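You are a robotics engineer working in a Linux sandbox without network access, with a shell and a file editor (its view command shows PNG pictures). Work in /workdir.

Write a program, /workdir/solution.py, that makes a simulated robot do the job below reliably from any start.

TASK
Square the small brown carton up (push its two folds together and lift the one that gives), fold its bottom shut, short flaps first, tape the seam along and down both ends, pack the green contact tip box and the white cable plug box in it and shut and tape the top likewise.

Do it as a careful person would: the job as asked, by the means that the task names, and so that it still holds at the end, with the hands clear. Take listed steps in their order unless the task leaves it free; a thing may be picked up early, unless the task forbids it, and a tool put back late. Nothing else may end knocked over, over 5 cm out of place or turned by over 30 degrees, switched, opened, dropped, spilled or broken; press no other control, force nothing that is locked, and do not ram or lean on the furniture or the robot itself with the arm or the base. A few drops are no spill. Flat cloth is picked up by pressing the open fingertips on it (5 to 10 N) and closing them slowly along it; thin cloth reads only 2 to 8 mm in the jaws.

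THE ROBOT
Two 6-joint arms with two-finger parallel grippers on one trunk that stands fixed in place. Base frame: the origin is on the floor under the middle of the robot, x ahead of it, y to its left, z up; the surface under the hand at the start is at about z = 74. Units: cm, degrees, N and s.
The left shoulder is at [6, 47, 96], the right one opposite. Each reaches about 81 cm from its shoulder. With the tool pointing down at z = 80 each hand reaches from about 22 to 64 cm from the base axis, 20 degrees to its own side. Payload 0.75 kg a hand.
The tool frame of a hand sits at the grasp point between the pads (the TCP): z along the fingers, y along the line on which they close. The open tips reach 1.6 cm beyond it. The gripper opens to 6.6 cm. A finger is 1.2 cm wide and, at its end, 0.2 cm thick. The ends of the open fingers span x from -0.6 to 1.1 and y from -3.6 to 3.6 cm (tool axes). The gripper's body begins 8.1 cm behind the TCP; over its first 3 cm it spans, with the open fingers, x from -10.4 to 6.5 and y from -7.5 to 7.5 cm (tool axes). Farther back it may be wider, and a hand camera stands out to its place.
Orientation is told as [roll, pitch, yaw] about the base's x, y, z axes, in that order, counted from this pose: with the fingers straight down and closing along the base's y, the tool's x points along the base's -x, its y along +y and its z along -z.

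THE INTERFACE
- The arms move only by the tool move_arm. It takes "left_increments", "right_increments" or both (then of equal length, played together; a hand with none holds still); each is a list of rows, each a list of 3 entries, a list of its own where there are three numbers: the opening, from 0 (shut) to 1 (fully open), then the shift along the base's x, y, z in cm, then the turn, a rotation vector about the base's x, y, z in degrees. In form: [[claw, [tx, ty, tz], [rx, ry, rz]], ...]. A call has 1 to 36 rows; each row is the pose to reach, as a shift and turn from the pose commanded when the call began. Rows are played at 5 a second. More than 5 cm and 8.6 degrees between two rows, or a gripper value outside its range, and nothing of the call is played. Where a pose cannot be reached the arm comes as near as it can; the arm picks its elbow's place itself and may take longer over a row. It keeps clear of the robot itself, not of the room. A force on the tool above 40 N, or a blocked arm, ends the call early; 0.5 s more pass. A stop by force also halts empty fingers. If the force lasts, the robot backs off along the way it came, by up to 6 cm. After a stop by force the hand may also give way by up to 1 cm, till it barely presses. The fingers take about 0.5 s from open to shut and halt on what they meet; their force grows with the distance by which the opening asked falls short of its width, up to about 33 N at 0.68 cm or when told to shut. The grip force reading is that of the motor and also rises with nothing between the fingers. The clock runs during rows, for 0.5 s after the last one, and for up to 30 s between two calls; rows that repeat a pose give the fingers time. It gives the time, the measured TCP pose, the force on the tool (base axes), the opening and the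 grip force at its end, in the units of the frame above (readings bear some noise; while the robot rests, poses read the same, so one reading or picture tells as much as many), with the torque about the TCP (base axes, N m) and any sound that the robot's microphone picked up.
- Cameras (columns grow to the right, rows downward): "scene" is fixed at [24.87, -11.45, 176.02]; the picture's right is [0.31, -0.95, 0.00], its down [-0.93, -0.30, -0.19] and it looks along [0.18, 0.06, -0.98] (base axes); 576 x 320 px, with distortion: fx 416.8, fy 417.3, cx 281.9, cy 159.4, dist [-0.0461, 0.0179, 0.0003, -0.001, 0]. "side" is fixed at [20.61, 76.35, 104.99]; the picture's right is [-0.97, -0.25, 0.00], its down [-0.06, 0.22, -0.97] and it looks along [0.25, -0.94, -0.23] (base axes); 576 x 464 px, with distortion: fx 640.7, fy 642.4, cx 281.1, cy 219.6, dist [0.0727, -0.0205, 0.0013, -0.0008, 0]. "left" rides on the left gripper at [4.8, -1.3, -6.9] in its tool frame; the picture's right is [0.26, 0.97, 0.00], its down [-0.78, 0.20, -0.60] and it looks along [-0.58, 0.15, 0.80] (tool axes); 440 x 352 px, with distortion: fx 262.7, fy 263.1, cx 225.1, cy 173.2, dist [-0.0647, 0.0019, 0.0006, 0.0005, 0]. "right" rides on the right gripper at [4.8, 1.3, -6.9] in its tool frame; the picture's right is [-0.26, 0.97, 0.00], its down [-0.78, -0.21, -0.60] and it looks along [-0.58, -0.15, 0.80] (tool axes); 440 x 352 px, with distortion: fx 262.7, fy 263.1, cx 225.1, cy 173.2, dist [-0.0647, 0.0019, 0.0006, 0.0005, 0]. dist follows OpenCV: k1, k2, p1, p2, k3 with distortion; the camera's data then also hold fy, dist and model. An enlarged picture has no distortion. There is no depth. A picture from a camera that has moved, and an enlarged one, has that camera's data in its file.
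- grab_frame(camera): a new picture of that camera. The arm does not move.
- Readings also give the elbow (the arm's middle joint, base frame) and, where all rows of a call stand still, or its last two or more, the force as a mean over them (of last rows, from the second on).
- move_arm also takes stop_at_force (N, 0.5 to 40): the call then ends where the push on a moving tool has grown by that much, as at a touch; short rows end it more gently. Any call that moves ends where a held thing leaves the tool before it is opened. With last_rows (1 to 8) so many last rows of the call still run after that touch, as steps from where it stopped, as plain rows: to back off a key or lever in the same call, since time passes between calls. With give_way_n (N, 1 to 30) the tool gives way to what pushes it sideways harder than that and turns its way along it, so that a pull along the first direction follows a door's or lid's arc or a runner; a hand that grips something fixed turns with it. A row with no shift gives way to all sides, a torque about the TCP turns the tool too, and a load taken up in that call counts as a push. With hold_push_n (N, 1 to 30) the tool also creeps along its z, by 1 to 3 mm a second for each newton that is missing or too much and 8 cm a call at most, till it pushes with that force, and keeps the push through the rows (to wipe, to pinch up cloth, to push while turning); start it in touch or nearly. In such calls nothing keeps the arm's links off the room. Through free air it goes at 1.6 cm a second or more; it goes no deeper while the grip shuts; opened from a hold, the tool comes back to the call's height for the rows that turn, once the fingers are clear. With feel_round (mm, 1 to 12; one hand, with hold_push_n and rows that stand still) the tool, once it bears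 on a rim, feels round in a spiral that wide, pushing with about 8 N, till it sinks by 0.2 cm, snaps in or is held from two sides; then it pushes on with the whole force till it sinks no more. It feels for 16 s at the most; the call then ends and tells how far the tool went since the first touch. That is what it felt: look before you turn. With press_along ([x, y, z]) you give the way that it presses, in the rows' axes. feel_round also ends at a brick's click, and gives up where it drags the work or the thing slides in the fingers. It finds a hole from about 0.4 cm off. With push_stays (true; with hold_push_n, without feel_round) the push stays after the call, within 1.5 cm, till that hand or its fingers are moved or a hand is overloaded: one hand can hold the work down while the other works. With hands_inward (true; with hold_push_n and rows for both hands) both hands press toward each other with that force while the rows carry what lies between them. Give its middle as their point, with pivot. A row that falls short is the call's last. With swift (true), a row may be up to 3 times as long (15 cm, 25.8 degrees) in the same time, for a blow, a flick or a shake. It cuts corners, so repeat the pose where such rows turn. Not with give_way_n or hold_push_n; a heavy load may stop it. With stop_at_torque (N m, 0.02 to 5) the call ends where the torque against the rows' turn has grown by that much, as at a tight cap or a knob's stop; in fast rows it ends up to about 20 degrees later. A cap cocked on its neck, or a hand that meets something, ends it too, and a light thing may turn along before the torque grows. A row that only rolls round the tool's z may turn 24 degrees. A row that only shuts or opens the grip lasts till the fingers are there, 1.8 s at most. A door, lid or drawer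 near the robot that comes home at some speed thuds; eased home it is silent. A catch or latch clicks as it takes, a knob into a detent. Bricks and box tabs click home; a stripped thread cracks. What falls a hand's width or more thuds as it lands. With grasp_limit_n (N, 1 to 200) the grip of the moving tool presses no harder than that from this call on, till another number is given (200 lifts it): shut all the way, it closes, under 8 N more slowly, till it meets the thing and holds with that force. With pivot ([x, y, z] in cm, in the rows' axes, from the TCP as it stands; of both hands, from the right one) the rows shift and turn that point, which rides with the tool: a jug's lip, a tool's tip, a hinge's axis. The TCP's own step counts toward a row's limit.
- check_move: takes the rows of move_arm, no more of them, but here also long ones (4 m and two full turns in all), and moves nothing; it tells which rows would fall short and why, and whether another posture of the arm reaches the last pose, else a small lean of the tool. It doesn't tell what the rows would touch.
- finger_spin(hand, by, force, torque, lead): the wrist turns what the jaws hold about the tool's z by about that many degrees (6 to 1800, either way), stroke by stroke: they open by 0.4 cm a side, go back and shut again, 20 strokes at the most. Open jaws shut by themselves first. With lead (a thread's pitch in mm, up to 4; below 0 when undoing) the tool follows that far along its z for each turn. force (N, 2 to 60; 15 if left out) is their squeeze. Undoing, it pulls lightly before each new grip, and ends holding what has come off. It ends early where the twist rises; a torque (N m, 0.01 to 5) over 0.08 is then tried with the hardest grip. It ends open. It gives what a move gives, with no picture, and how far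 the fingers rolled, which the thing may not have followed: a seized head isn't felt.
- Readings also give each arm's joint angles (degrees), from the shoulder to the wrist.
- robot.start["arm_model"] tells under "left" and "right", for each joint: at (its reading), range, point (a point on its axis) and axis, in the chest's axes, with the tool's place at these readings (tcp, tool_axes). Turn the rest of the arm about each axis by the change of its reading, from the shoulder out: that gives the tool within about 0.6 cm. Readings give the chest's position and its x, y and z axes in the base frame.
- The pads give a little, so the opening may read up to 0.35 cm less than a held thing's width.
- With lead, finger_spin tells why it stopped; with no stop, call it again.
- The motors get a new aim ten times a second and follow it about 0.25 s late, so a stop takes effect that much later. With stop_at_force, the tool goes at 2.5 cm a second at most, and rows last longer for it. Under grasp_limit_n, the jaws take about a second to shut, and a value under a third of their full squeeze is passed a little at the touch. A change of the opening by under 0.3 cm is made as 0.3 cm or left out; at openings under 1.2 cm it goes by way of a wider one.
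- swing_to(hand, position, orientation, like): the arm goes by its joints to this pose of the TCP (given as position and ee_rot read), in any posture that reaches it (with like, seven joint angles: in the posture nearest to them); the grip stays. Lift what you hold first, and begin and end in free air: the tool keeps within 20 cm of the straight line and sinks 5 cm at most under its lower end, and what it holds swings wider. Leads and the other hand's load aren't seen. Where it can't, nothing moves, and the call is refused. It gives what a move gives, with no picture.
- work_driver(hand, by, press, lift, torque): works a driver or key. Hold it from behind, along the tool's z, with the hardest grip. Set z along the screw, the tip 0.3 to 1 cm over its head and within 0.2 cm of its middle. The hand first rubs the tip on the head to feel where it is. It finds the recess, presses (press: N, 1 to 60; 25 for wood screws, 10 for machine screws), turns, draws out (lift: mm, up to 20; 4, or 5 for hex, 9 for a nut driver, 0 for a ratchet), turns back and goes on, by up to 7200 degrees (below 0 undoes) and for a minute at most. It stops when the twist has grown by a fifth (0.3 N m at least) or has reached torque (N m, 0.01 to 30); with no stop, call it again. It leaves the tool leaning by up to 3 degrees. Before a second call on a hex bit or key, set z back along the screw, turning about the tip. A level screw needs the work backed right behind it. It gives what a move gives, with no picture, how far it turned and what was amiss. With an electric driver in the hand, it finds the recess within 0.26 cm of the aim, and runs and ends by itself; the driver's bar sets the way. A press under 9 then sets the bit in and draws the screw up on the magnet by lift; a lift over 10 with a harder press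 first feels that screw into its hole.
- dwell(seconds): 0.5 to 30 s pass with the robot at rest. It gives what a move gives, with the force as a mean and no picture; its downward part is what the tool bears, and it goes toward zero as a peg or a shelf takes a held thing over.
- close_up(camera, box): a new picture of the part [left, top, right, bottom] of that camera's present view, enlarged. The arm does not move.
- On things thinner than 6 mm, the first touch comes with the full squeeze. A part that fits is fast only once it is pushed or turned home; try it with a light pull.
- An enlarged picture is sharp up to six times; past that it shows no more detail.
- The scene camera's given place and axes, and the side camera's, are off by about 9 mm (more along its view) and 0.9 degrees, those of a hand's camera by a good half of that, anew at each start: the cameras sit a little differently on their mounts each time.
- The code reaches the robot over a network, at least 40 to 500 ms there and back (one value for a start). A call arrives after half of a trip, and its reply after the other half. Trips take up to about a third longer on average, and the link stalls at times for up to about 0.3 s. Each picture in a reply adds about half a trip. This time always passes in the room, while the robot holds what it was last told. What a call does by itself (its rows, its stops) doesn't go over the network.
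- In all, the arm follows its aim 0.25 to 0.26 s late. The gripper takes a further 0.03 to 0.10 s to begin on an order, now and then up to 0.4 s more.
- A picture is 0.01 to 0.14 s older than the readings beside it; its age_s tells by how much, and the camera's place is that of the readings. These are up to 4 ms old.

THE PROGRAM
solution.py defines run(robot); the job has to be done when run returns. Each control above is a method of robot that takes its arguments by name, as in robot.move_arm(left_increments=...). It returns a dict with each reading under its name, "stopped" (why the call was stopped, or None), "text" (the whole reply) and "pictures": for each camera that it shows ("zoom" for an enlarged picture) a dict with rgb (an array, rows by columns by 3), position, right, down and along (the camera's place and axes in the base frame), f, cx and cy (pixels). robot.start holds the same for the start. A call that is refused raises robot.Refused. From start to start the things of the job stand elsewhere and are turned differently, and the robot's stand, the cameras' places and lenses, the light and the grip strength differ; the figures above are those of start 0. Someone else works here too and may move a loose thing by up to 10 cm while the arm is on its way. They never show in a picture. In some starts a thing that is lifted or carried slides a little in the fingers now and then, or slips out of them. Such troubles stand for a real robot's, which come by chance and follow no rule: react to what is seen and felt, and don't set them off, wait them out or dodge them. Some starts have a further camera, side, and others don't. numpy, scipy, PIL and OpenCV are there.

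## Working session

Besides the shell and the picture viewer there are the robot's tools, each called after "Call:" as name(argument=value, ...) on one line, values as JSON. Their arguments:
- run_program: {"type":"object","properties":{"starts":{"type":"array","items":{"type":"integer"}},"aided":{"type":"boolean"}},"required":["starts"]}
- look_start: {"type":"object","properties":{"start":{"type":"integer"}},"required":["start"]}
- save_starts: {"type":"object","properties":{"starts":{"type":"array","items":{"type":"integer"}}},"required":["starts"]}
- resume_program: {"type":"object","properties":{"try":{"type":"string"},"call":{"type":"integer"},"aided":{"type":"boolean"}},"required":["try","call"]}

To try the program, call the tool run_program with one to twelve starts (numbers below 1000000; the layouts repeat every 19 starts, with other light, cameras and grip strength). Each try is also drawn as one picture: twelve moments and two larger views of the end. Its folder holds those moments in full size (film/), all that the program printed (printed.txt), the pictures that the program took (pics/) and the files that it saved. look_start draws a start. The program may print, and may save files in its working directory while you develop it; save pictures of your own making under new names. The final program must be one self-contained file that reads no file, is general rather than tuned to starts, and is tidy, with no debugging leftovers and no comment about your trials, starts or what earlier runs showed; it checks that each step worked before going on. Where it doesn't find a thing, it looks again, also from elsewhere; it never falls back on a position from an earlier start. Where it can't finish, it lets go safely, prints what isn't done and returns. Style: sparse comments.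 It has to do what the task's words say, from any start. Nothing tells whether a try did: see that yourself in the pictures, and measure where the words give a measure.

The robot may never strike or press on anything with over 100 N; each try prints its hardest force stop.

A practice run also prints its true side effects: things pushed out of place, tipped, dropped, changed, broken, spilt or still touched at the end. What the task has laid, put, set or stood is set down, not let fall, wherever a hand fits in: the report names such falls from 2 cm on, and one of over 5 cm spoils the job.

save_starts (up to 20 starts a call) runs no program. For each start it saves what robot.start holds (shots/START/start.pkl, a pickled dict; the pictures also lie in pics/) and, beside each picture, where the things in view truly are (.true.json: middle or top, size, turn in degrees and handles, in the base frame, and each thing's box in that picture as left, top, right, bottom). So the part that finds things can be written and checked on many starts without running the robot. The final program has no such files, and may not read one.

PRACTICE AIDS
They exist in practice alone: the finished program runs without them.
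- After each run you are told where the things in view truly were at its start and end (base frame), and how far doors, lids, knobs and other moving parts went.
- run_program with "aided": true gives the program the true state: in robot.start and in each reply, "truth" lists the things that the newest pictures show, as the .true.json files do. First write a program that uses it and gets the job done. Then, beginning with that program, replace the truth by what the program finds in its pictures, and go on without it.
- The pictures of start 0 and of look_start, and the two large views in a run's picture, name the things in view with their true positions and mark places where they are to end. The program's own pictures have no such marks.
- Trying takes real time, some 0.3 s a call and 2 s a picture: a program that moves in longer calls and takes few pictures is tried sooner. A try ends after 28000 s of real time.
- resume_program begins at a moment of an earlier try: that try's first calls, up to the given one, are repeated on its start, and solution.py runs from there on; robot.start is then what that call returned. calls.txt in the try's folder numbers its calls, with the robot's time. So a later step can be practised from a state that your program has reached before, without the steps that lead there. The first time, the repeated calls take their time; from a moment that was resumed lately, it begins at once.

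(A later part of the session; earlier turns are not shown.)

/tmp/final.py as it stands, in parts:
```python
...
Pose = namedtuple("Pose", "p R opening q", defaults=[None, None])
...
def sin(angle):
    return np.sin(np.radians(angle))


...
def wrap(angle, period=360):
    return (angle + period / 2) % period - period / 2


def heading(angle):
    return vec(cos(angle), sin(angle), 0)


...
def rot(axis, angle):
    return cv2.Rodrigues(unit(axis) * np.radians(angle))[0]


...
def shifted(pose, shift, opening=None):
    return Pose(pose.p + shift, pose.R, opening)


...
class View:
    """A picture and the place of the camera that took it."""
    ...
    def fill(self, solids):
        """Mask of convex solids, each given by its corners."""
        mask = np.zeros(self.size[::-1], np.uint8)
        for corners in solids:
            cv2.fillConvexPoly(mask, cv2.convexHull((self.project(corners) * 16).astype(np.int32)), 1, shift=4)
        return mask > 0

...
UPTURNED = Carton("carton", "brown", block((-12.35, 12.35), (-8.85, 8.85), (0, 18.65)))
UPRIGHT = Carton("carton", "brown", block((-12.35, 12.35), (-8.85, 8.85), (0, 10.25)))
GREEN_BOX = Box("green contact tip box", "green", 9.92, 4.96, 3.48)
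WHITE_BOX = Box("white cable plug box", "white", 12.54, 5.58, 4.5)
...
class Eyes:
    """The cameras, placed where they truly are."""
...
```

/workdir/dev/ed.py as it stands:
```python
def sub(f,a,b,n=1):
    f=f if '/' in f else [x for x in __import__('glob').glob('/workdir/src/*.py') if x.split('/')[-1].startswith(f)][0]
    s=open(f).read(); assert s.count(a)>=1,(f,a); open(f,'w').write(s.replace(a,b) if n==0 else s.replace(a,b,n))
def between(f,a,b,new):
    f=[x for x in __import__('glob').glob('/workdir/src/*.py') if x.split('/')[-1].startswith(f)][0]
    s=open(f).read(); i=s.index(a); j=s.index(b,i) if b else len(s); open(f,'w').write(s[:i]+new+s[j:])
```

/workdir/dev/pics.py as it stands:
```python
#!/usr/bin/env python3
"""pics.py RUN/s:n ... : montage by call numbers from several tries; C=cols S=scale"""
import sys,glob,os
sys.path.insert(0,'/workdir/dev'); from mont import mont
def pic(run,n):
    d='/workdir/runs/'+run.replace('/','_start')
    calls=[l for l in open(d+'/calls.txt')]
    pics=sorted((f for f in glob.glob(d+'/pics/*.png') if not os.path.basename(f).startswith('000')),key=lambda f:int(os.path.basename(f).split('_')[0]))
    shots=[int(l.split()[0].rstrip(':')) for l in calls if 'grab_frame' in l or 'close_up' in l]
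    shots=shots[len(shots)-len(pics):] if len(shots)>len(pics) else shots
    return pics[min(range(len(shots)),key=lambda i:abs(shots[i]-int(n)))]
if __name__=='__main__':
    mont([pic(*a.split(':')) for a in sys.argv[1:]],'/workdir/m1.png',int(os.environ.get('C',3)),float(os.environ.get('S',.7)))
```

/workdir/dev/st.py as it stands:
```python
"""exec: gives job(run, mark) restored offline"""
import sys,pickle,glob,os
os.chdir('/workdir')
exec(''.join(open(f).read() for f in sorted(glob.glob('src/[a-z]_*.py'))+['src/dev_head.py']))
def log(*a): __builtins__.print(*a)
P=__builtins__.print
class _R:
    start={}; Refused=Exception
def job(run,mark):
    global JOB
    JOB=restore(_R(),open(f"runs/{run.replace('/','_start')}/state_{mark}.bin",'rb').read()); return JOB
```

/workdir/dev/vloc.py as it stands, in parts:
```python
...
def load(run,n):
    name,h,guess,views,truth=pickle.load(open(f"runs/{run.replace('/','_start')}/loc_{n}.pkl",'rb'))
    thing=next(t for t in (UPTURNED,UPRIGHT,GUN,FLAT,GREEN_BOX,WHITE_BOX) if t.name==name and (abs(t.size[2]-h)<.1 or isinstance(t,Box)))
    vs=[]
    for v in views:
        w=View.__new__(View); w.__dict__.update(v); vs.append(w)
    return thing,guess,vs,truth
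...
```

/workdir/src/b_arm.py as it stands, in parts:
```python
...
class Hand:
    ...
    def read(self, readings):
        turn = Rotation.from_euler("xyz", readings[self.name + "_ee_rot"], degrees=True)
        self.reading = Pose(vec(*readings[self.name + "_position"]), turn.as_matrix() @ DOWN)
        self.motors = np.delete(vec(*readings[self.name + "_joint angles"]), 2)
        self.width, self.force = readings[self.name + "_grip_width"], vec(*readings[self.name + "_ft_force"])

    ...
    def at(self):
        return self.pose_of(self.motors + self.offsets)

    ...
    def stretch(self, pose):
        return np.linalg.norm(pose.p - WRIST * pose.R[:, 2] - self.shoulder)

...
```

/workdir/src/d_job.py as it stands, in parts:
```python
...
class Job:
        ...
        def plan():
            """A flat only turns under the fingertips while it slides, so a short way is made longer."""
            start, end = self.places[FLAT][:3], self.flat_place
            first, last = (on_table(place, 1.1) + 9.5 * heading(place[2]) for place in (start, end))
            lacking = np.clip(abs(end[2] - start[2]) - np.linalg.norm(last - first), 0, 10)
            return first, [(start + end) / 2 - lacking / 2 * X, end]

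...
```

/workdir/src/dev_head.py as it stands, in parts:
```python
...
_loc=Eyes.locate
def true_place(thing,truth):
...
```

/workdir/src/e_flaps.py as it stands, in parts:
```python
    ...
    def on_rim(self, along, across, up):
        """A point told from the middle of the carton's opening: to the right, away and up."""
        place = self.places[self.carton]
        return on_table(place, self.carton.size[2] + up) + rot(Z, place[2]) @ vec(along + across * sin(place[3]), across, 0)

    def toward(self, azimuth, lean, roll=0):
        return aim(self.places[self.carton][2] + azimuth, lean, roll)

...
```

```bash
cd /workdir && C=3 S=.75 python3 dev/pics.py 100/32:489 100/32:492 100/32:501 100/32:510 100/32:618 100/32:626; grep -n "green\|white\|  lay" runs/100_start32/log.txt | head -14 | cut -c1-150;  cat > /tmp/a.py <<'E'
exec(open('/workdir/dev/st.py').read())
j=job('100/21','turn_upright'); hand=j.left; self=j
j.places[UPRIGHT][:4]=[39.6,-3.7,-80.5,-1]
for box,tilt in ((GREEN_BOX,22),(WHITE_BOX,-18)):
  for lean in (12,20,26,30):
    R = rot(heading(self.places[UPRIGHT][2]), tilt) @ self.toward(0, lean)
    down = Pose(self.on_rim(0.5, 9.2 * sin(tilt), -6), R)
    aside = np.sign(tilt) * heading(self.places[UPRIGHT][2] + 90)
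    path=[Pose(self.on_rim(-2.5, 0, 10.5 + 5.5), self.toward(0, lean + 5))] + [shifted(down, up * Z + off * aside) for up, off in ((11, 0.5), (6, 0.5), (4, -0.3), (1.5, -0.3), (0, 0))]
    P(tilt,lean,hand.plan(path)[0],[round(hand.stretch(p),1) for p in path])
E
python3 /tmp/a.py
```

```text
2:  see 7 green 2 [39.6 -3.1 66.8] [ 2.5  0.  -0.2]
3:  see 9 white 2 [ 57.8   2.6 -80.8] [2.8 0.1 0.2]
12:  lay 26.33 [ 44.  -13.1 -90. ] [ 39. -15. -68.] [ 39.    -3.12 -80.  ]
13:  see 49 green 1 [36.9 -3.2 66.9] [-0.2 -0.1 -0.1]
15:  see 60 green 1 [ 31.7  13.2 -59.6] [-0.3  0.   0.4]
16:  see 62 white 1 None near [ 55.   2. -80.] 
17:  see 63 white 2 [ 54.8   2.4 -80.7] [-0.2 -0.1  0.3]
19:  see 74 white 1 [ 58.4   9.4 -59.3] [-0.2 -0.1 -0.3]
20:  see 76 white 1 [ 58.3   9.4 -59.6] [-0.3 -0.1 -0.6]
22:  see 87 white 1 [ 57.   10.3 -45.5] [-0.1 -0.2  0.5]
192:  inside green contact tip box 0
193:  see 485 green 1 None near [ 32.  13. -60.] 
194:  see 486 green 2 None near [ 32.  13. -60.] 
195:  see 489 green 2 [ 31.2  14.1 -60.1] [-0.2 -0.1 -0.1]
22 12 14.050101838579309 [np.float64(58.2), np.float64(57.2), np.float64(56.5), np.float64(56.0), np.float64(55.8), np.float64(55.9)]
22 20 18.481367486752845 [np.float64(55.7), np.float64(54.8), np.float64(54.0), np.float64(53.5), np.float64(53.4), np.float64(53.5)]
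22 26 20.722487832648312 [np.float64(53.9), np.float64(53.0), np.float64(52.3), np.float64(51.9), np.float64(51.8), np.float64(51.9)]
22 30 19.659786948372762 [np.float64(52.6), np.float64(51.9), np.float64(51.3), np.float64(50.8), np.float64(50.8), np.float64(50.9)]
-18 12 2.691256245975353 [np.float64(58.2), np.float64(60.0), np.float64(59.2), np.float64(59.4), np.float64(59.2), np.float64(59.0)]
-18 20 12.15238533898733 [np.float64(55.7), np.float64(57.4), np.float64(56.6), np.float64(56.8), np.float64(56.7), np.float64(56.6)]
-18 26 15.605925146406662 [np.float64(53.9), np.float64(55.5), np.float64(54.8), np.float64(55.0), np.float64(54.9), np.float64(54.8)]
-18 30 17.337427116872142 [np.float64(52.6), np.float64(54.2), np.float64(53.5), np.float64(53.8), np.float64(53.7), np.float64(53.6)]
```

View /workdir/m1.png

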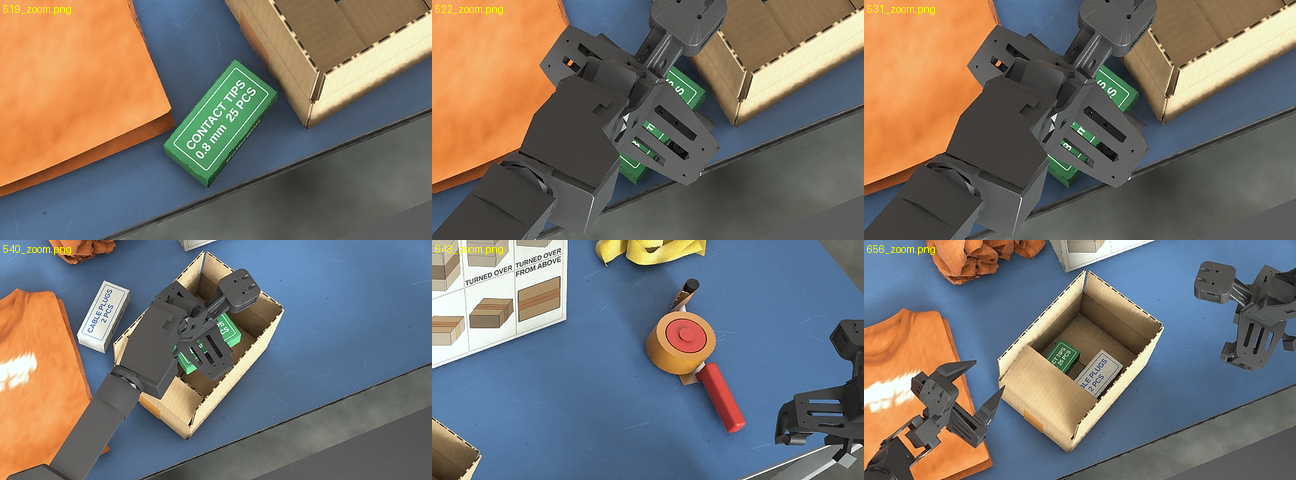

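```bash
cd /workdir && cat dev/vloc.py; cat src/c_eye.py
```

```text
#!/usr/bin/env python3
"""vloc.py RUN/start n ... : redo a locate and draw it"""
import sys,pickle,glob,os
os.chdir('/workdir')
exec(''.join(open(f).read() for f in sorted(glob.glob('src/[a-z]_*.py'))+['src/dev_head.py']))
def log(*a): print(*a)
def load(run,n):
    name,h,guess,views,truth=pickle.load(open(f"runs/{run.replace('/','_start')}/loc_{n}.pkl",'rb'))
    thing=next(t for t in (UPTURNED,UPRIGHT,GUN,FLAT,GREEN_BOX,WHITE_BOX) if t.name==name and (abs(t.size[2]-h)<.1 or isinstance(t,Box)))
    vs=[]
    for v in views:
        w=View.__new__(View); w.__dict__.update(v); vs.append(w)
    return thing,guess,vs,truth
def draw(view,solids,rays=None,col=(255,0,0),im=None):
    im=view.rgb.copy() if im is None else im
    for c in solids: cv2.polylines(im,[cv2.convexHull(view.project(c).astype(np.int32))],True,col,1)
    if rays is not None:
        for p in view.middle+view.focal*rays[:,:2]: cv2.circle(im,tuple(p.astype(int)),2,(0,255,0),-1)
    return im
if __name__=='__main__':
    ims=[]
    for a in sys.argv[1:]:
        run,n=a.split(':')
        thing,guess,vs,truth=load(run,n)
        guess,spread=thing.expect(guess)
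        place,unsure,fit=fit_outlines(lambda x:(vs,[thing.at(x)]),guess,spread,[thing],3)
        print(a,guess.round(1),place.round(1),unsure.round(2),round(fit,2),true_place(thing,truth))
        for v in vs:
            im=draw(v,thing.at(place),v.rim(thing,thing.at(place),1.5)); ims.append(cv2.resize(im,(int(im.shape[1]*420/im.shape[0]),420)))
    W=max(i.shape[1] for i in ims); ims=[np.pad(i,((0,0),(0,W-i.shape[1]),(0,0))) for i in ims]
    while len(ims)%3: ims.append(ims[0]*0)
    cv2.imwrite('m1.png',np.vstack([np.hstack(ims[i:i+3]) for i in range(0,len(ims),3)])[...,::-1])
# ---------------------------------------------------------------- seeing

PER_CM = 3
MAP = np.dstack(np.meshgrid(np.arange(10, 85, 1 / PER_CM), np.arange(-95, 55, 1 / PER_CM), 0, indexing="ij"))


def block(x, y, z):
    return vec(*[(i, j, k) for i in x for j in y for k in z])


def drum(radius, z):
    return vec(*[radius * heading(angle) + k * Z for angle in range(0, 360, 15) for k in z])


def footprint(solids, border=0.0, origin=MAP[0, 0], shape=MAP.shape[:2]):
    """Mask on the map of convex solids seen from above."""
    mask = np.zeros(shape, np.uint8)
    for corners in solids:
        pixels = (corners - origin)[:, 1::-1] * PER_CM * 16
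        cv2.fillConvexPoly(mask, cv2.convexHull(pixels.astype(np.int32)), 1, shift=4)
    return cv2.distanceTransform(1 - mask, cv2.DIST_L2, 3) <= border * PER_CM


def stencil(solids, border=0.0):
    """Footprint about the origin, to be slid over the map."""
    reach = int(np.linalg.norm(np.vstack(solids)[:, :2], axis=1).max() + border + 1)
    return footprint(solids, border, vec(-reach, -reach, 0), (2 * reach * PER_CM + 1,) * 2)


def share(mask, shape):
    """For each place on the map, how much of the stencil the mask covers."""
    return cv2.filter2D(mask.astype(np.float32), -1, (shape / shape.sum()).astype(np.float32), borderType=cv2.BORDER_CONSTANT)


class View:
    """A picture and the place of the camera that took it."""

    def __init__(self, picture):
        self.rgb = picture["rgb"]
        self.axes = np.column_stack([picture[k] for k in ("right", "down", "along")])
        self.position = vec(*picture["position"])
        self.focal = vec(picture["f"], picture.get("fy") or picture["f"])
        self.middle = vec(picture["cx"], picture["cy"])
        self.bend = np.zeros(5) if picture.get("dist") is None else vec(*picture["dist"])
        self.size = self.rgb.shape[1::-1]

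    @cached_property
    def colours(self):
        return Colours(self.rgb)

    def moved(self, R, position):
        view = copy(self)
        view.axes, view.position = R @ self.axes, position
        return view

    def slopes_of(self, points):
        local = (points - self.position) @ self.axes
        return local[..., :2] / np.maximum(local[..., 2:], 1)

    def slopes_at(self, pixels):
        flat = (pixels - self.middle) / self.focal
        return cv2.undistortPoints(flat.reshape(-1, 1, 2), np.eye(3), self.bend).reshape(flat.shape)

    def project(self, points):
        flat = self.slopes_of(points)
        r2 = np.minimum((flat ** 2).sum(axis=-1, keepdims=True), 2)
        return self.middle + self.focal * flat * (1 + self.bend[0] * r2 + self.bend[1] * r2 ** 2)

    def scale(self, point):
        return self.focal[0] / max((point - self.position) @ self.axes[:, 2], 1)

    def from_above(self, height):
        """Colours of the picture, laid out on the map at this height."""
        return Colours(sample(self.rgb, self.project(MAP + height * Z)))

    def fill(self, solids):
        """Mask of convex solids, each given by its corners."""
        mask = np.zeros(self.size[::-1], np.uint8)
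        for corners in solids:
            cv2.fillConvexPoly(mask, cv2.convexHull((self.project(corners) * 16).astype(np.int32)), 1, shift=4)
        return mask > 0

    def agreement(self, thing, place):
        """Grows with how much of a thing's colour its outline takes in, and falls with the bare table in it."""
        inside = self.fill(thing.at(place))
        return int(getattr(self.colours, thing.colour)[inside].sum()) - 3 * int(self.colours.blue[inside].sum())

    def match(self, solids, rays):
        """For each ray, the two corners (numbered through all solids) of the outline's nearest side that faces its way."""
        gaps, ends, first = [], [], 0
        for corners in solids:
            seen = self.slopes_of(corners)
            hull = cv2.convexHull(seen.astype(np.float32), returnPoints=False)[:, 0]
            sides = np.column_stack([hull, np.roll(hull, -1)])
            normals = (seen[sides[:, 1]] - seen[hull])[:, ::-1] * vec(1, -1)
            normals /= np.linalg.norm(normals, axis=1, keepdims=True)
            outside = rays[:, :2] @ normals.T - (seen[hull] * normals).sum(axis=1)
            facing = outside - (rays[:, 2:] @ normals.T < 0.1)
            gaps.append(np.where(outside.max(axis=1) < 0.002, facing.max(axis=1), outside.max(axis=1)))
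            ends.append(first + sides[facing.argmax(axis=1)])
            first += len(corners)
        return np.array(ends)[np.argmin(gaps, axis=0), np.arange(len(rays))]

    def misses(self, solids, rays, ends):
        """How far the rays pass outside their sides of the outline, in units of what can be expected."""
        corners = np.vstack(solids)
        a, b = self.slopes_of(corners)[ends.T]
        normals = (b - a)[:, ::-1] * vec(1, -1)
        depth = np.linalg.norm(corners[ends].mean(axis=1) - self.position, axis=1)
        return ((rays[:, :2] - a) * normals).sum(axis=1) / np.linalg.norm(normals, axis=1) / np.hypot(0.6 / self.focal[0], 0.08 / depth)

    def rim(self, thing, solids, slack):
        """Rays to where a thing, near these solids, borders on its backdrop, each with its outward way."""
        scale = self.scale(solids[0].mean(axis=0))
        core, middle = self.fill(solids), self.project(np.vstack(solids).mean(axis=0))
        near = cv2.distanceTransform((~core).astype(np.uint8), cv2.DIST_L2, 3) < slack * scale
        parts = [part for part in blobs(closed(getattr(self.colours, thing.colour) & near, 5))
                 if (part & core).sum() > 0.1 * part.sum() > 0.6 * scale ** 2]
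        steps = np.linspace(-4, 4, 17)
        found = [np.zeros((0, 4))]
        for part in parts:
            line = max(cv2.findContours(part.astype(np.uint8), cv2.RETR_EXTERNAL, cv2.CHAIN_APPROX_NONE)[0], key=len)
            line = line[:, 0].astype(float)
            out = (np.roll(line, -4, axis=0) - np.roll(line, 4, axis=0))[:, ::-1] * vec(-1, 1)
            out /= np.linalg.norm(out, axis=1, keepdims=True) + 1e-9
            across = line[:, None] + steps[:, None] * out[:, None]
            hues = sample(self.colours.hue, across)
            contrast = np.median(self.colours.hue[part], axis=0) - hues[:, -1]
            share = np.einsum("nsc,nc->ns", hues - hues[:, -1:], contrast) / ((contrast ** 2).sum(axis=1)[:, None] + 1e-9)
            crossing = np.clip(2 * np.maximum.accumulate(share[:, ::-1], axis=1) - 0.5, 0, 1).sum(axis=1) / 2
            clear = sample(getattr(self.colours, thing.backdrop).astype(np.float32), across[:, -1:])[:, 0] > 0.9
            outer = ((line - middle) * out).sum(axis=1) > 0
            rays = np.hstack([self.slopes_at(line + (crossing - 4.25)[:, None] * out), out])
            found.append(rays[clear & outer & (crossing > 1) & (crossing < 7.5)])
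        found = np.vstack(found)
        return found[::max(4, int(1.5 * scale))] if len(found) > 15 else found[:0]


def sample(image, pixels):
    return cv2.remap(image, pixels.astype(np.float32), None, cv2.INTER_LINEAR)


class Colours:
    """Masks of the colours, with the light balanced on the blue table top."""

    def __init__(self, rgb):
        smooth = cv2.GaussianBlur(rgb.astype(np.float32), (0, 0), 0.8)
        r, g, b = cv2.split(smooth)
        table = smooth[(b > 1.35 * r + 8) & (b > 1.1 * g) & (b < 1.6 * g)]
        if len(table) > 1000:
            smooth *= np.float32([89, 120, 156]) / np.median(table, axis=0)
            r, g, b = cv2.split(smooth)
        self.warmth = warmth = (r - b) / (r + b + 20)
        self.redness = redness = (r - g) / (r + g + 20)
        self.hue = smooth / (r + g + b + 10)[..., None]
        self.light = np.maximum(np.maximum(r, g), b)
        self.green = (g - np.maximum(r, b)) / (g + 20) > 0.08
        self.blue = (warmth < -0.13) & (b > g) & (b > 55)
        self.red = (redness > 0.18) & (g - b < 0.22 * (r - g))
        self.fiery = self.red | ((warmth > 0.37) & (redness > 0.1))
        self.warm = (warmth > 0.15) & (redness > 0.06)
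        self.plain = self.blue | ((warmth < 0.09) & (self.light > 100))
        self.brown = (warmth > 0.13) & (warmth < 0.4) & (redness > 0.03) & (r > 55) & ~self.red
        self.white = (np.abs(warmth) < 0.1) & (self.light > 150) & ~self.green


def blobs(mask, clean=3):
    """Masks of the connected parts, largest first."""
    mask = cv2.morphologyEx(mask.astype(np.uint8), cv2.MORPH_OPEN, np.ones((clean, clean), np.uint8))
    _, labels, stats, _ = cv2.connectedComponentsWithStats(mask)
    return [labels == 1 + i for i in np.argsort(-stats[1:, cv2.CC_STAT_AREA])[:20]]


def closed(mask, size):
    disc = cv2.getStructuringElement(cv2.MORPH_ELLIPSE, (size, size))
    return cv2.morphologyEx(mask.astype(np.uint8), cv2.MORPH_CLOSE, disc) > 0


def on_table(place, height=0.0):
    return vec(place[0], place[1], TABLE + height)


class Thing:
    """Something made of convex solids. Its place is x, y and yaw, then any angles that its shape has."""
    backdrop, least_fit, tolerance = "blue", 0.7, 0.2

    def __init__(self, name, colour, *solids):
        self.name, self.colour, self.solids = name, colour, solids
        self.size = np.ptp(np.vstack(solids), axis=0)

    def shape(self):
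        return self.solids

    def expect(self, guess):
        """Where to begin a fit, and how far off that may be."""
        return guess, vec(3, 3, 12, 12)[:len(guess)]

    def at(self, place):
        return [corners @ rot(Z, place[2]).T + on_table(place) for corners in self.shape(*place[3:])]


class Box(Thing):
    def __init__(self, name, colour, length, width, height):
        super().__init__(name, colour, block((-length / 2, length / 2), (-width / 2, width / 2), (0, height)))

    def roll_over(self):
        self.__init__(self.name, self.colour, *self.size[[0, 2, 1]])


def turned(corners, axis, angle, about):
    return (corners - about) @ rot(axis, angle).T + about


class Sleeve(Thing):
    """The carton lying on a long wall, from flat to square; its place is the middle of that wall."""

    def shape(self, angle=2):
        bottom, right, left, top, near_fold, far_fold = self.solids
        shift = 17 * vec(cos(angle) - cos(2), 0, sin(angle) - sin(2))
        return (bottom, turned(right, -Y, angle - 2, vec(12.15, 0, BOARD)), turned(left, -Y, angle - 2, vec(-11.95, 0, BOARD)),
                top + shift, near_fold, far_fold + shift)


class Carton(Thing):
    """The standing carton; x runs along it to the robot's right, y across it away from the robot."""
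    backdrop, least_fit, tolerance = "plain", 0.6, 0.35

    def expect(self, guess):
        return vec(*guess[:3], 2, *guess[4:]), vec(3, 3, 12, 4, *np.where(guess[4:] % 90, 12, 2.5))

    def shape(self, skew, far, near, left, right):
        top = self.size[2] * Z
        long_flap, short_flap = block((-11.85, 11.85), (8.5, 8.85), (0, 8.5)), block((12, 12.35), (-8.3, 8.3), (0, 8.3))
        flaps = [turned(long_flap, X, far, 8.5 * Y), turned(long_flap, X, near, 8.5 * Y) * vec(1, -1, 1),
                 turned(short_flap, -Y, right, 12 * X), turned(short_flap, -Y, left, 12 * X) * vec(-1, 1, 1)]
        shear = np.eye(3) + sin(skew) * np.outer(Y, X)
        return [self.solids[0] @ shear] + [(flap + top) @ shear for flap in flaps]


def panel(x, half, z):
    return vec(*[(i, j, h + k) for i, h in zip(x, z) for j in (-half, half) for k in (0, BOARD)])


FLAT = Sleeve("flat carton", "brown",
              panel((-11.65, 12), 13.65, (0, 0)), panel((12.3, 28.7), 13.37, (0, 0.6)),
              panel((-11.7, 4.7), 13.37, (0.3, 0.95)), panel((5, 28.92), 13.73, (0.95, 1)),
              block((-12.07, 0), (-5, 5), (0, 0.67)), block((17, 29.32), (-5, 5), (0.6, 1.35)))
UPTURNED = Carton("carton", "brown", block((-12.35, 12.35), (-8.85, 8.85), (0, 18.65)))
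UPRIGHT = Carton("carton", "brown", block((-12.35, 12.35), (-8.85, 8.85), (0, 10.25)))
GREEN_BOX = Box("green contact tip box", "green", 9.92, 4.96, 3.48)
WHITE_BOX = Box("white cable plug box", "white", 12.54, 5.58, 4.5)
GUN = Thing("tape gun", "fiery", drum(5.3, (0.5, 5.3)), block((-18.4, -5.6), (-3.9, -1.7), (1.2, 4.6)))
ROLLER = vec(10.35, -6.1, 3)
HANGING_GUN = Thing("tape gun", "warm", GUN.solids[0], block((-18.4, -5.6), (-3.8, -1.8), (1.6, 4.6)),
                    np.vstack([drum(1.2, (-2.4, 2.3)) + ROLLER, block((3,), (-3,), (0.6, 5.3))]))


class FallenGun(Thing):
    least_fit, tolerance = 0.42, 0.5

    def __init__(self, pitch, roll):
        solids = [corners @ (rot(Y, -pitch) @ rot(X, roll)).T for corners in HANGING_GUN.solids]
        super().__init__("tape gun", "warm", *(corners - np.vstack(solids)[:, 2].min() * Z for corners in solids))
        self.pitch = pitch


OVERTURNED_GUN = FallenGun(3, 180)
GUNS_ON_EDGE = FallenGun(22, -90), FallenGun(-49, -90), FallenGun(173, -90)
GUNS = GUN, OVERTURNED_GUN, *GUNS_ON_EDGE


def fit_outlines(scene, start, spread, things, slack):
    """Settings for which the outlines of the solids lie on the rims seen.

    scene(settings) gives a list of views and, for each thing, a list of solids.
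    Returns the settings, how unsure each is, and the share of the rims that fit.
    """
    def misses(x):
        views, models = scene(x)
        return np.concatenate([(x - start) / spread] + [views[i].misses(models[k], rays, ends[i, k]) for (i, k), rays in rims.items()])

    def weighed(x):
        found = misses(x)
        found[len(x):] *= np.sqrt(1 / (1 + (found[len(x):] / width) ** 2))
        return found

    x, rims = start, {}
    for width in (12, 6, 3, 2, 2):
        views, models = scene(x)
        if width in (12, 3):
            rims = {(i, k): view.rim(thing, model, slack if width == 12 else 1.5)
                    for i, view in enumerate(views) for k, (thing, model) in enumerate(zip(things, models))}
            rims = {key: rays for key, rays in rims.items() if len(rays)}
        ends = {(i, k): views[i].match(models[k], rays) for (i, k), rays in rims.items()}
        fit = least_squares(weighed, x, max_nfev=8)
        x = fit.x
    fitting = np.abs(misses(x)[len(x):]) < 3
    return x, np.sqrt(np.diag(np.linalg.inv(fit.jac.T @ fit.jac))), fitting.sum() / (len(fitting) + 1)


def spot(view, thing, yaws, shoulder, near, within):
    """Rough place of a thing, where a patch of its colour and shape lies on the table."""
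    angles = () if near is None else near[3:]
    height = np.vstack(thing.shape(*angles))[:, 2].max()
    colours = view.from_above(TABLE + max(0.6 * height, height - 2))
    inside = getattr(colours, thing.colour)
    if isinstance(thing, Carton):
        inside = footprint([MAP[part] for part in blobs(closed(inside, 9), 1)])
    best, top = None, 0.55
    for yaw in yaws if not isinstance(thing, Carton) else near[2] + vec(*yaws):
        solids = thing.at((0, 0, yaw, *angles))
        around = stencil(solids, 2.5)
        core = np.pad(stencil(solids), (len(around) - len(stencil(solids))) // 2)
        score = share(inside, core) + share(0.4 * colours.blue - 0.6 * inside, around & ~core)
        score[np.linalg.norm(MAP[..., :2] - shoulder[:2], axis=2) > 85] = 0
        if near is not None:
            score[np.linalg.norm(MAP[..., :2] - near[:2], axis=2) > within] = 0
        if score.max() > top:
            best, top = vec(*MAP.reshape(-1, 3)[score.argmax()][:2], yaw, *angles), score.max()
    return best


def on_handle(gun, from_end):
    end, root = gun.solids[1].reshape(2, 4, 3).mean(axis=1)
    return end + from_end * unit(root - end)


def gun_likeness(views, gun, place):
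    """Area of the gun's colours inside its outline, less that of the bare table."""
    solids, likeness = gun.at(place), 0
    for view in views:
        whole, handle, colours = view.fill(solids), view.fill(solids[1:2]), view.colours
        pixels = int(colours.red[handle].sum()) + int(colours.fiery[whole].sum()) - int(colours.blue[whole].sum())
        likeness += pixels / view.scale(on_table(place, 4)) ** 2
    return likeness


def spot_gun(view, gun):
    """Rough place of the gun if it lies that way, going by its red handle."""
    guesses = []
    for part in blobs(view.colours.red)[:4]:
        ray = view.axes @ vec(*view.slopes_at(np.argwhere(part).mean(axis=0)[::-1]), 1)
        for handle in (on_handle(gun, 3.5), on_handle(gun, 6.5)):
            point = view.position + ray * (TABLE + handle[2] - view.position[2]) / ray[2]
            guesses += [vec(*(point - rot(Z, yaw) @ handle)[:2], yaw) for yaw in range(-180, 180, 8) if 15 < point[0] < 85]
    best = max(guesses, key=lambda guess: gun_likeness([view], gun, guess), default=None)
    handle = best is not None and view.fill(gun.at(best)[1:2])
    return best if (handle & view.colours.red).sum() > 0.3 * np.sum(handle) else None


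class Eyes:
    """The cameras, placed where they truly are."""

    def __init__(self, arms):
        self.arms = arms
        self.corrections = {name: np.zeros(6) for name in ("left", "right", "scene")}
        self.calibrated = False
        self.overhead = "scene", View(arms.robot.start["pictures"]["scene"]), None

    def shoot(self, camera, box=None):
        """A view as the robot reports it, with the joints of the arm that carries the camera."""
        if box is None:
            picture = self.arms.robot.grab_frame(camera=camera)["pictures"][camera]
        else:
            picture = self.arms.robot.close_up(camera=camera, box=box)["pictures"]["zoom"]
        view, hand = View(picture), getattr(self.arms, camera, None)
        if hand is None:
            return camera, view, None
        tool = hand.reading
        return camera, view.moved(tool.R.T, (view.position - tool.p) @ tool.R), hand.motors

    def place(self, shot):
        camera, view, motors = shot
        correction = self.corrections[camera]
        view = view.moved(from_rotvec(correction[:3]), view.position + correction[3:])
        if motors is None:
            return view
        hand = getattr(self.arms, camera)
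        tool = hand.pose_of(motors + hand.offsets)
        return view.moved(tool.R, tool.p + tool.R @ view.position)

    def view(self, camera):
        return self.place(self.shoot(camera))

    def shoot_round(self, solids, border=5.0):
        """An enlarged overhead picture of these solids."""
        whole, corners = self.place(self.overhead), np.vstack(solids)
        pixels = whole.project(corners)
        border *= whole.scale(corners.mean(axis=0))
        low = np.clip(pixels.min(axis=0) - border, 0, vec(*whole.size) - 30)
        high = np.clip(pixels.max(axis=0) + border, low + 30, whole.size)
        return self.shoot("scene", [int(v) for v in (*low, *high)])

    def locate(self, thing, guess, views):
        """Exact place of a thing that lies near the guess, or None."""
        start, spread = thing.expect(guess)
        place, unsure, fitting = fit_outlines(lambda x: (views, [thing.at(x)]), start, spread, [thing], 3)
        good = fitting > thing.least_fit / (1 if self.calibrated else 2) and unsure[:2].max() < thing.tolerance and unsure[2] < 1.5
        return vec(*place[:4], *guess[4:]) if good and (np.abs(place - start) < 4 * spread)[:4].all() else None

    def calibrate(self, shots, places):
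        """Find the joint offsets and camera mounts that explain all outlines of the things at once."""
        def scene(x):
            self.arms.left.offsets, self.arms.right.offsets = x[:6], x[6:12]
            self.corrections = dict(zip(self.corrections, x[12:30].reshape(3, 6)))
            return [self.place(shot) for shot in shots], [thing.at(p) for thing, p in zip(places, x[30:].reshape(-1, 3))]

        spread = np.concatenate([[0.3, 0.25, 0.25, 1, 0.75, 1] * 2, [0.15, 0.15, 0.15, 0.12, 0.12, 0.2] * 2,
                                 [0.25, 0.25, 0.25, 0.25, 0.25, 0.45], [10] * 3 * len(places)])
        x, unsure, fitting = fit_outlines(scene, np.concatenate([np.zeros(30), *places.values()]), spread, list(places), 5)
        scene(x)
        places.update(zip(places, x[30:].reshape(-1, 3)))
        self.calibrated = fitting > 0.93 and unsure[[0, 1, 2, 3, 4, 6, 7, 8, 9, 10]].max() < 0.2
        return self.calibrated
```

```bash
cd /workdir && ls runs/100_start32/loc_6[0-7]* | tr '\n' ' '; python3 dev/vloc.py 100/32:626 100/32:652 100/32:529 | cut -c1-250; grep -c "carto . None" runs/100*/log.txt | tr '\n' ' '
```

```text
runs/100_start32/loc_610.pkl runs/100_start32/loc_611.pkl runs/100_start32/loc_618.pkl runs/100_start32/loc_62.pkl runs/100_start32/loc_621.pkl runs/100_start32/loc_626.pkl runs/100_start32/loc_631.pkl runs/100_start32/loc_632.pkl runs/100_start32/loc_641.pkl runs/100_start32/loc_642.pkl runs/100_start32/loc_647.pkl runs/100_start32/loc_652.pkl runs/100_start32/loc_657.pkl runs/100_start32/loc_658.pkl runs/100_start32/loc_667.pkl runs/100_start32/loc_672.pkl runs/100_start32/loc_677.pkl runs/100_start32/loc_679.pkl runs/100_start21/log.txt:0 runs/100_start22/log.txt:4 runs/100_start23/log.txt:0 runs/100_start24/log.txt:0 runs/100_start25/log.txt:0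 runs/100_start27/log.txt:0 runs/100_start29/log.txt:0 runs/100_start31/log.txt:1 runs/100_start32/log.txt:24 runs/100_start34/log.txt:0 runs/100_start35/log.txt:1 runs/100_start37/log.txt:0 
```

View /workdir/m1.png

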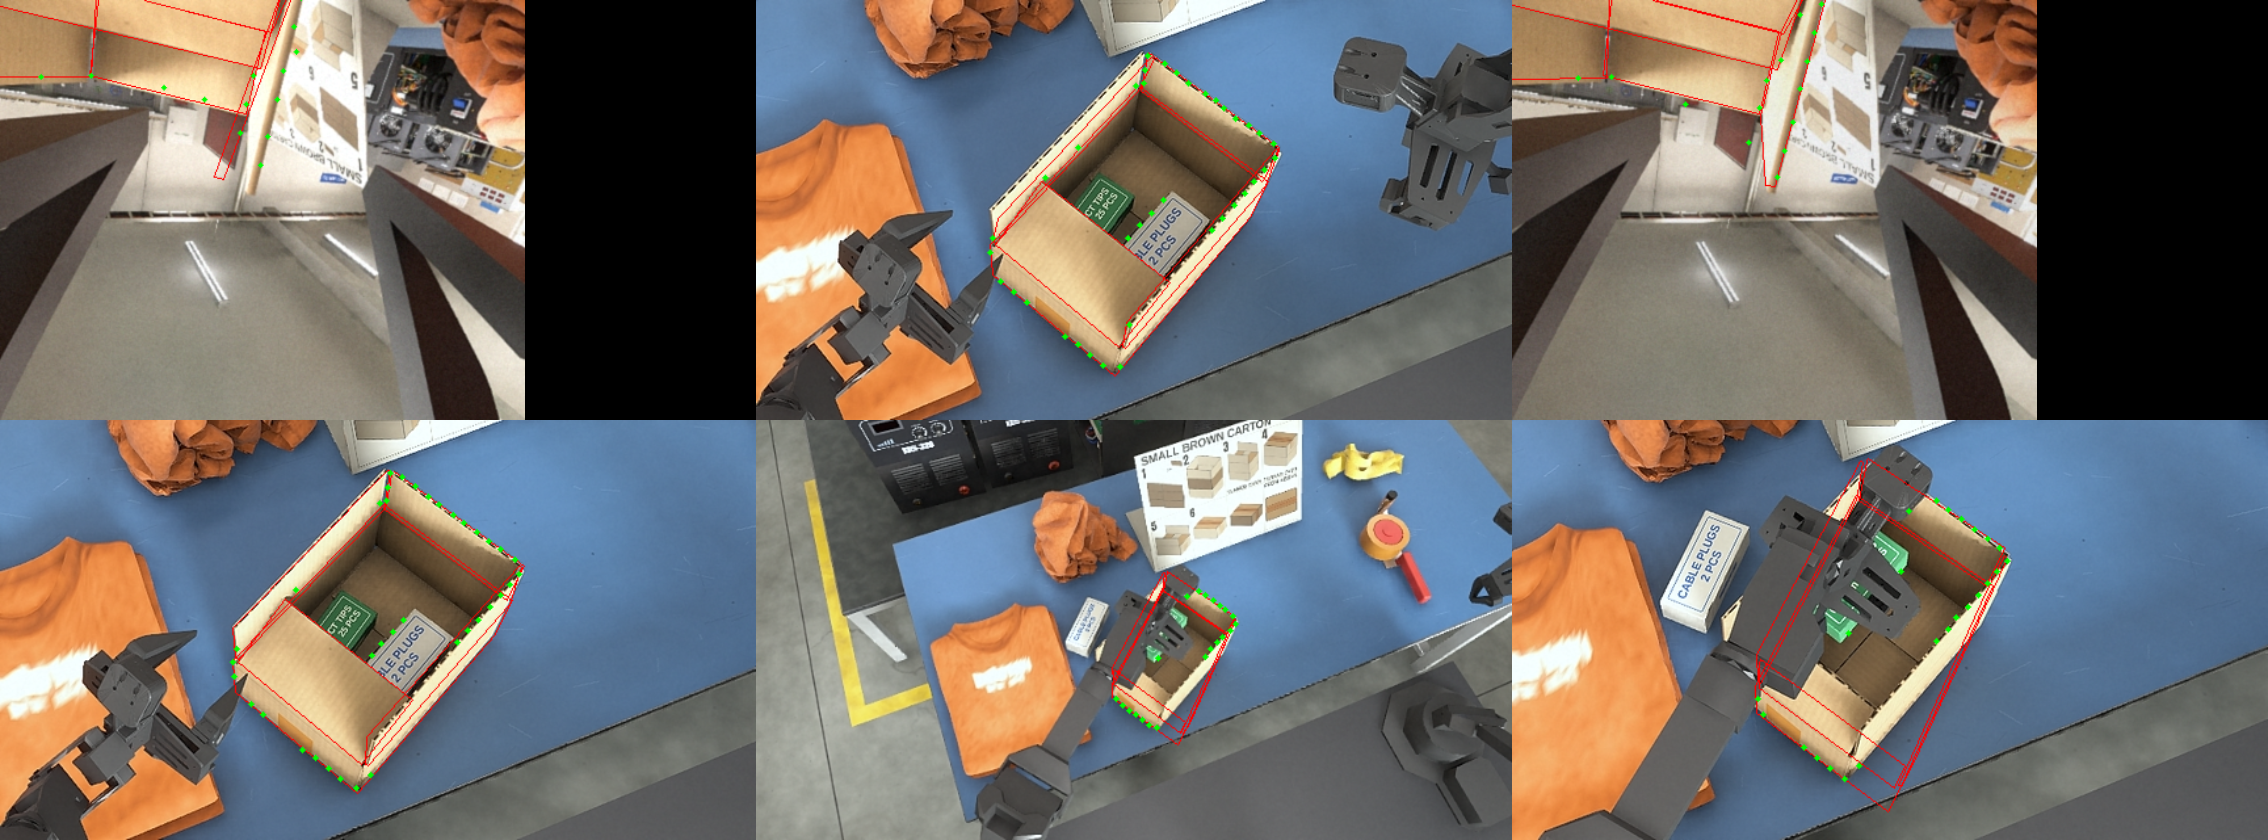

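```bash
cd /workdir && cat > /tmp/a.py <<'E'
import sys; sys.argv=['x']; __name__='m'
exec(open('/workdir/dev/vloc.py').read())
P=__builtins__.print
thing,guess,vs,truth=load('100/32','626'); v=vs[1]; c=v.colours
k=320/420
for n,(x,y) in {'far':(1070-756,150),'far2':(1020-756,200),'near':(1200-756,265),'near2':(1160-756,315),'leaflet':(1180-756,25),'shirtprint':(800-756,270),'wbox':(1190-756,210),'leftflap':(1050-756,260),'table':(1300-756,250)}.items():
    x,y=int(x*k),int(y*k); P(n,v.rgb[y,x],round(float(c.warmth[y,x]),3),round(float(c.redness[y,x]),3),round(float(c.light[y,x])))
# survey: among all saved carton views, pixels inside the true outline that are not brown, and bright
import glob
for d in sorted(glob.glob('runs/100_*')+glob.glob('runs/097_*')):
    ins=[];out=[]
    for f in glob.glob(d+'/loc_*.pkl'):
        name,h,guess,views,truth=pickle.load(open(f,'rb'))
        if name!='carton': continue
        thing=UPTURNED if h>15 else UPRIGHT; t=true_place(thing,truth)
        if t is None: continue
        w=View.__new__(View); w.__dict__.update(views[-1]); c=w.colours
        m=w.fill(thing.at([*t[:2],guess[2]+wrap(t[2]-guess[2],180),0,*guess[4:]]))
        br=(w.rgb.max(axis=2)>235)&~c.brown
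        e=cv2.erode(m.astype(np.uint8),np.ones((5,5)))>0; o=cv2.dilate(m.astype(np.uint8),np.ones((15,15)))==0
        ins.append(np.c_[c.warmth[br&e],c.redness[br&e],c.light[br&e]]); out.append(np.c_[c.warmth[br&o&(c.warmth<.3)],c.redness[br&o&(c.warmth<.3)]])
    if ins:
        a=np.vstack(ins); b=np.vstack(out)
        P(d[5:],len(a)//len(ins),np.percentile(a[:,0],(10,50,90)) if len(a) else '',np.percentile(a[:,1],(10,50,90)) if len(a) else '','| out',len(b)//len(ins),np.percentile(b[:,0],(10,50,90)) if len(b) else '')
E
python3 /tmp/a.py
```

```text
far [237 224 181] 0.11 0.014 254
far2 [237 221 178] 0.119 0.02 250
near [248 239 195] 0.1 0.005 259
near2 [246 230 185] 0.122 0.02 256
leaflet [248 255 255] -0.033 -0.03 265
shirtprint [245 255 254] -0.035 -0.033 278
wbox [101 102 101] -0.0 -0.01 153
leftflap [238 210 157] 0.18 0.047 250
table [ 78 105 136] -0.264 -0.146 149
097_start1 37 [-0.03  0.02  0.49] [-0.05  0.01  0.18] | out 1399 [-0.01  0.04  0.06]
097_start10 453 [-0.03  0.41  0.48] [-0.07  0.16  0.17] | out 1569 [-0.04 -0.    0.02]
097_start12 23 [0.13 0.43 0.46] [0.05 0.16 0.17] | out 1116 [-0.04  0.01  0.03]
097_start14 882 [-0.02  0.04  0.47] [-0.02  0.    0.15] | out 6071 [0.01 0.03 0.04]
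097_start15 859 [0.1  0.14 0.16] [0.01 0.03 0.03] | out 2783 [-0.02  0.01  0.03]
097_start16 0   | out 1560 [-0.01  0.02  0.03]
097_start17 1465 [0.09 0.14 0.48] [0.   0.03 0.16] | out 2076 [-0.08 -0.03 -0.01]
097_start18 0   | out 38 [-0.11 -0.07 -0.04]
097_start5 22 [-0.04  0.    0.01] [-0.08  0.01  0.01] | out 3489 [-0.    0.01  0.03]
097_start8 2033 [0.41 0.45 0.47] [0.13 0.14 0.15] | out 4169 [-0.04  0.01  0.03]
097_start9 8 [-0.02  0.11  0.55] [-0.1   0.04  0.18] | out 2999 [0.04 0.05 0.05]
100_start21 8 [-0.03  0.    0.07] [-0.12 -0.08  0.02] | out 151 [-0.17 -0.01  0.05]
100_start22 108 [0.41 0.44 0.46] [0.16 0.17 0.18] | out 2601 [-0.05  0.01  0.03]
100_start23 26 [-0.03  0.41  0.5 ] [-0.08  0.14  0.16] | out 2489 [0.03 0.04 0.05]
100_start24 51 [0.03 0.46 0.58] [0.01 0.17 0.19] | out 1427 [-0.02  0.03  0.04]
100_start25 51 [-0.01  0.04  0.06] [-0.08  0.01  0.02] | out 1217 [-0.03  0.02  0.05]
100_start27 204 [0.05 0.16 0.51] [0.01 0.03 0.17] | out 2839 [-0.    0.03  0.05]
100_start29 259 [0.01 0.13 0.45] [-0.01  0.03  0.15] | out 1707 [-0.06 -0.01  0.01]
100_start31 16 [-0.04  0.01  0.02] [-0.1  -0.01  0.  ] | out 333 [-0.05  0.    0.03]
100_start32 3186 [0.06 0.1  0.48] [-0.01  0.01  0.15] | out 3396 [-0.05 -0.01  0.04]
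100_start34 24 [-0.06 -0.    0.04] [-0.09 -0.05  0.02] | out 276 [-0.02  0.05  0.06]
100_start35 0   | out 1077 [-0.02  0.03  0.08]
100_start37 25 [-0.02  0.02  0.03] [-0.02 -0.    0.01] | out 1186 [-0.04  0.    0.02]
```

```bash
cd /workdir && nproc && cat > dev/reg.py <<'E'
#!/usr/bin/env python3
"""reg.py RUN... : redo all saved carton locates"""
import sys; runs=sys.argv[1:]; __name__='m'
exec(open('/workdir/dev/vloc.py').read())
P=__builtins__.print
from multiprocessing import Pool
cv2.setNumThreads(1)
def one(f):
    thing,guess,vs,truth=load(f.split('/')[1].replace('_start','/'),f.split('_')[-1][:-4])
    if not isinstance(thing,Carton): return None
    t=true_place(thing,truth)
    if t is None or np.linalg.norm(t[:2]-guess[:2])>4: return None
    E=Eyes.__new__(Eyes); E.calibrated=True; p=_loc(E,thing,guess,vs)
    return f[5:-4].replace('_start','/').replace('/loc_',':'), None if p is None else np.r_[p[:2]-t[:2],wrap(p[2]-t[2],180)]
import types; m=types.ModuleType('m'); m.one=one; sys.modules['m']=m
R=[r for r in Pool().map(one,[f for r in runs for f in sorted(glob.glob(f'runs/{r}_*/loc_*.pkl'))]) if r]
ok=np.array([e for _,e in R if e is not None]); P(len(R),'rms',np.sqrt((ok**2).mean(0)),'none',[n for n,e in R if e is None])
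P('bad',[(n,e.round(1).tolist()) for n,e in R if e is not None and (np.abs(e)>(.8,.8,2.5)).any()])
E
time python3 dev/reg.py 097 100; cat > /tmp/e.py <<'E'
exec(open('/workdir/dev/ed.py').read())
between('c_','        self.plain = ','        self.white','''        glaring = (warmth > 0.085) & (redness > -0.01) & (self.light > 215)
        self.brown = (glaring | (warmth > 0.13) & (redness > 0.03)) & (warmth < 0.4) & (r > 55) & ~self.red
        self.plain = self.blue | ((warmth < 0.085) & (self.light > 100))
''')
E
python3 /tmp/e.py;  python3 dev/reg.py 097 100
```

```text
2
384 rms [0.42 0.4  0.72] none []
bad [('097/15:375', [-0.6, -0.9, -0.7]), ('097/15:378', [-0.6, -0.9, -0.6]), ('097/17:214', [0.0, -1.0, -1.3]), ('097/17:217', [0.1, -1.1, -1.2]), ('097/17:220', [-0.0, -1.1, -1.1]), ('097/17:235', [-0.3, -1.1, -0.6]), ('097/17:245', [-0.1, -0.9, -0.4]), ('097/17:250', [0.1, -0.9, -0.6]), ('097/17:256', [0.1, -0.9, -0.6]), ('097/17:258', [-0.0, -0.9, -0.5]), ('097/17:289', [-0.2, -0.9, -0.3]), ('097/17:292', [-0.2, -0.9, -1.0]), ('097/17:302', [-0.0, -0.8, -0.8]), ('097/17:304', [-0.0, -0.9, -0.8]), ('097/17:325', [-0.3, -0.9, -1.2]), ('097/17:344', [-0.3, -0.9, -1.1]), ('097/17:383', [-0.3, -0.8, -1.0]), ('097/17:424', [-0.2, -0.9, -1.1]), ('097/17:438', [-0.2, -0.9, -1.1]), ('097/17:445', [-0.2, -0.9, -1.1]), ('097/17:543', [-0.2, -0.9, -0.5]), ('097/17:552', [-0.2, -0.9, -0.6]), ('097/17:560', [-0.2, -1.0, -0.1]), ('097/17:575', [-0.0, -0.9, -1.1]), ('097/17:597', [0.1, -1.0, -0.6]), ('097/17:600', [0.1, -0.9, -0.7]), ('097/17:621', [0.5, -0.8, -0.8]), ('097/17:645', [0.2, -0.8, -0.7]), ('097/17:654', [-0.1, -0.9, -0.3]), ('097/17:669', [0.0, -0.9, -0.0]), ('097/17:675', [-0.4, -0.8, -0.9]), ('097/17:704', [-0.2, -0.8, -0.8]), ('097/17:707', [-0.2, -0.8, -1.3]), ('097/17:740',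 [-0.9, -0.2, -0.2]), ('097/5:298', [-0.7, -0.4, -3.4]), ('097/9:253', [-0.8, 0.1, -0.6]), ('097/9:547', [-0.8, 0.1, 0.1]), ('097/9:549', [-0.8, 0.0, -0.6]), ('097/9:569', [-0.9, 0.1, 0.0]), ('097/9:589', [-0.9, 0.0, -0.1]), ('097/9:624', [-0.8, 0.0, -0.1]), ('097/9:669', [-0.9, 0.0, -0.1])]
384 rms [0.41 0.4  0.73] none []
bad [('097/15:375', [-0.6, -0.9, -0.8]), ('097/15:378', [-0.6, -0.9, -0.8]), ('097/17:217', [-0.0, -0.9, -1.2]), ('097/17:220', [0.0, -1.1, -1.2]), ('097/17:235', [-0.3, -1.0, -0.6]), ('097/17:245', [0.0, -0.9, -0.6]), ('097/17:250', [0.1, -0.9, -0.7]), ('097/17:256', [0.0, -0.9, -0.6]), ('097/17:258', [0.0, -0.9, -0.6]), ('097/17:289', [-0.2, -0.9, -0.3]), ('097/17:292', [-0.2, -0.9, -1.0]), ('097/17:302', [-0.0, -0.9, -0.7]), ('097/17:304', [-0.0, -0.9, -0.8]), ('097/17:325', [-0.2, -0.9, -1.2]), ('097/17:344', [-0.3, -0.9, -1.1]), ('097/17:383', [-0.3, -0.8, -1.0]), ('097/17:424', [-0.2, -0.9, -1.1]), ('097/17:438', [-0.2, -0.9, -1.1]), ('097/17:445', [-0.2, -0.9, -1.1]), ('097/17:543', [-0.2, -0.9, -0.5]), ('097/17:552', [-0.2, -0.9, -0.6]), ('097/17:560', [-0.2, -1.0, -0.2]), ('097/17:575', [-0.0, -0.9, -1.1]), ('097/17:645', [0.0, -0.9, -0.8]), ('097/17:647', [-0.0, -0.9, -0.8]), ('097/17:650', [-0.0, -0.9, -0.8]), ('097/17:654', [-0.1, -0.9, -0.5]), ('097/17:664', [0.1, -0.8, -1.2]), ('097/17:669', [-0.0, -0.9, -1.1]), ('097/17:673', [0.0, -0.9, -1.2]), ('097/17:704', [-0.2, -0.8, -0.8]), ('097/17:707', [-0.2, -0.8, -1.1]), ('097/17:740', [-0.9, -0.2, -0.2]), ('097/5:298', [-0.7, -0.4, -3.4]), ('097/9:547', [-0.8, 0.1, 0.1]), ('097/9:549', [-0.8, 0.0, -0.6]), ('097/9:569', [-0.9, 0.1, 0.0]), ('097/9:589', [-0.9, 0.0, -0.1]), ('097/9:624', [-0.8, 0.0, -0.1]), ('097/9:669', [-0.9, 0.0, -0.1])]
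real	0m19.006s
user	0m35.470s
sys	0m0.636s
```

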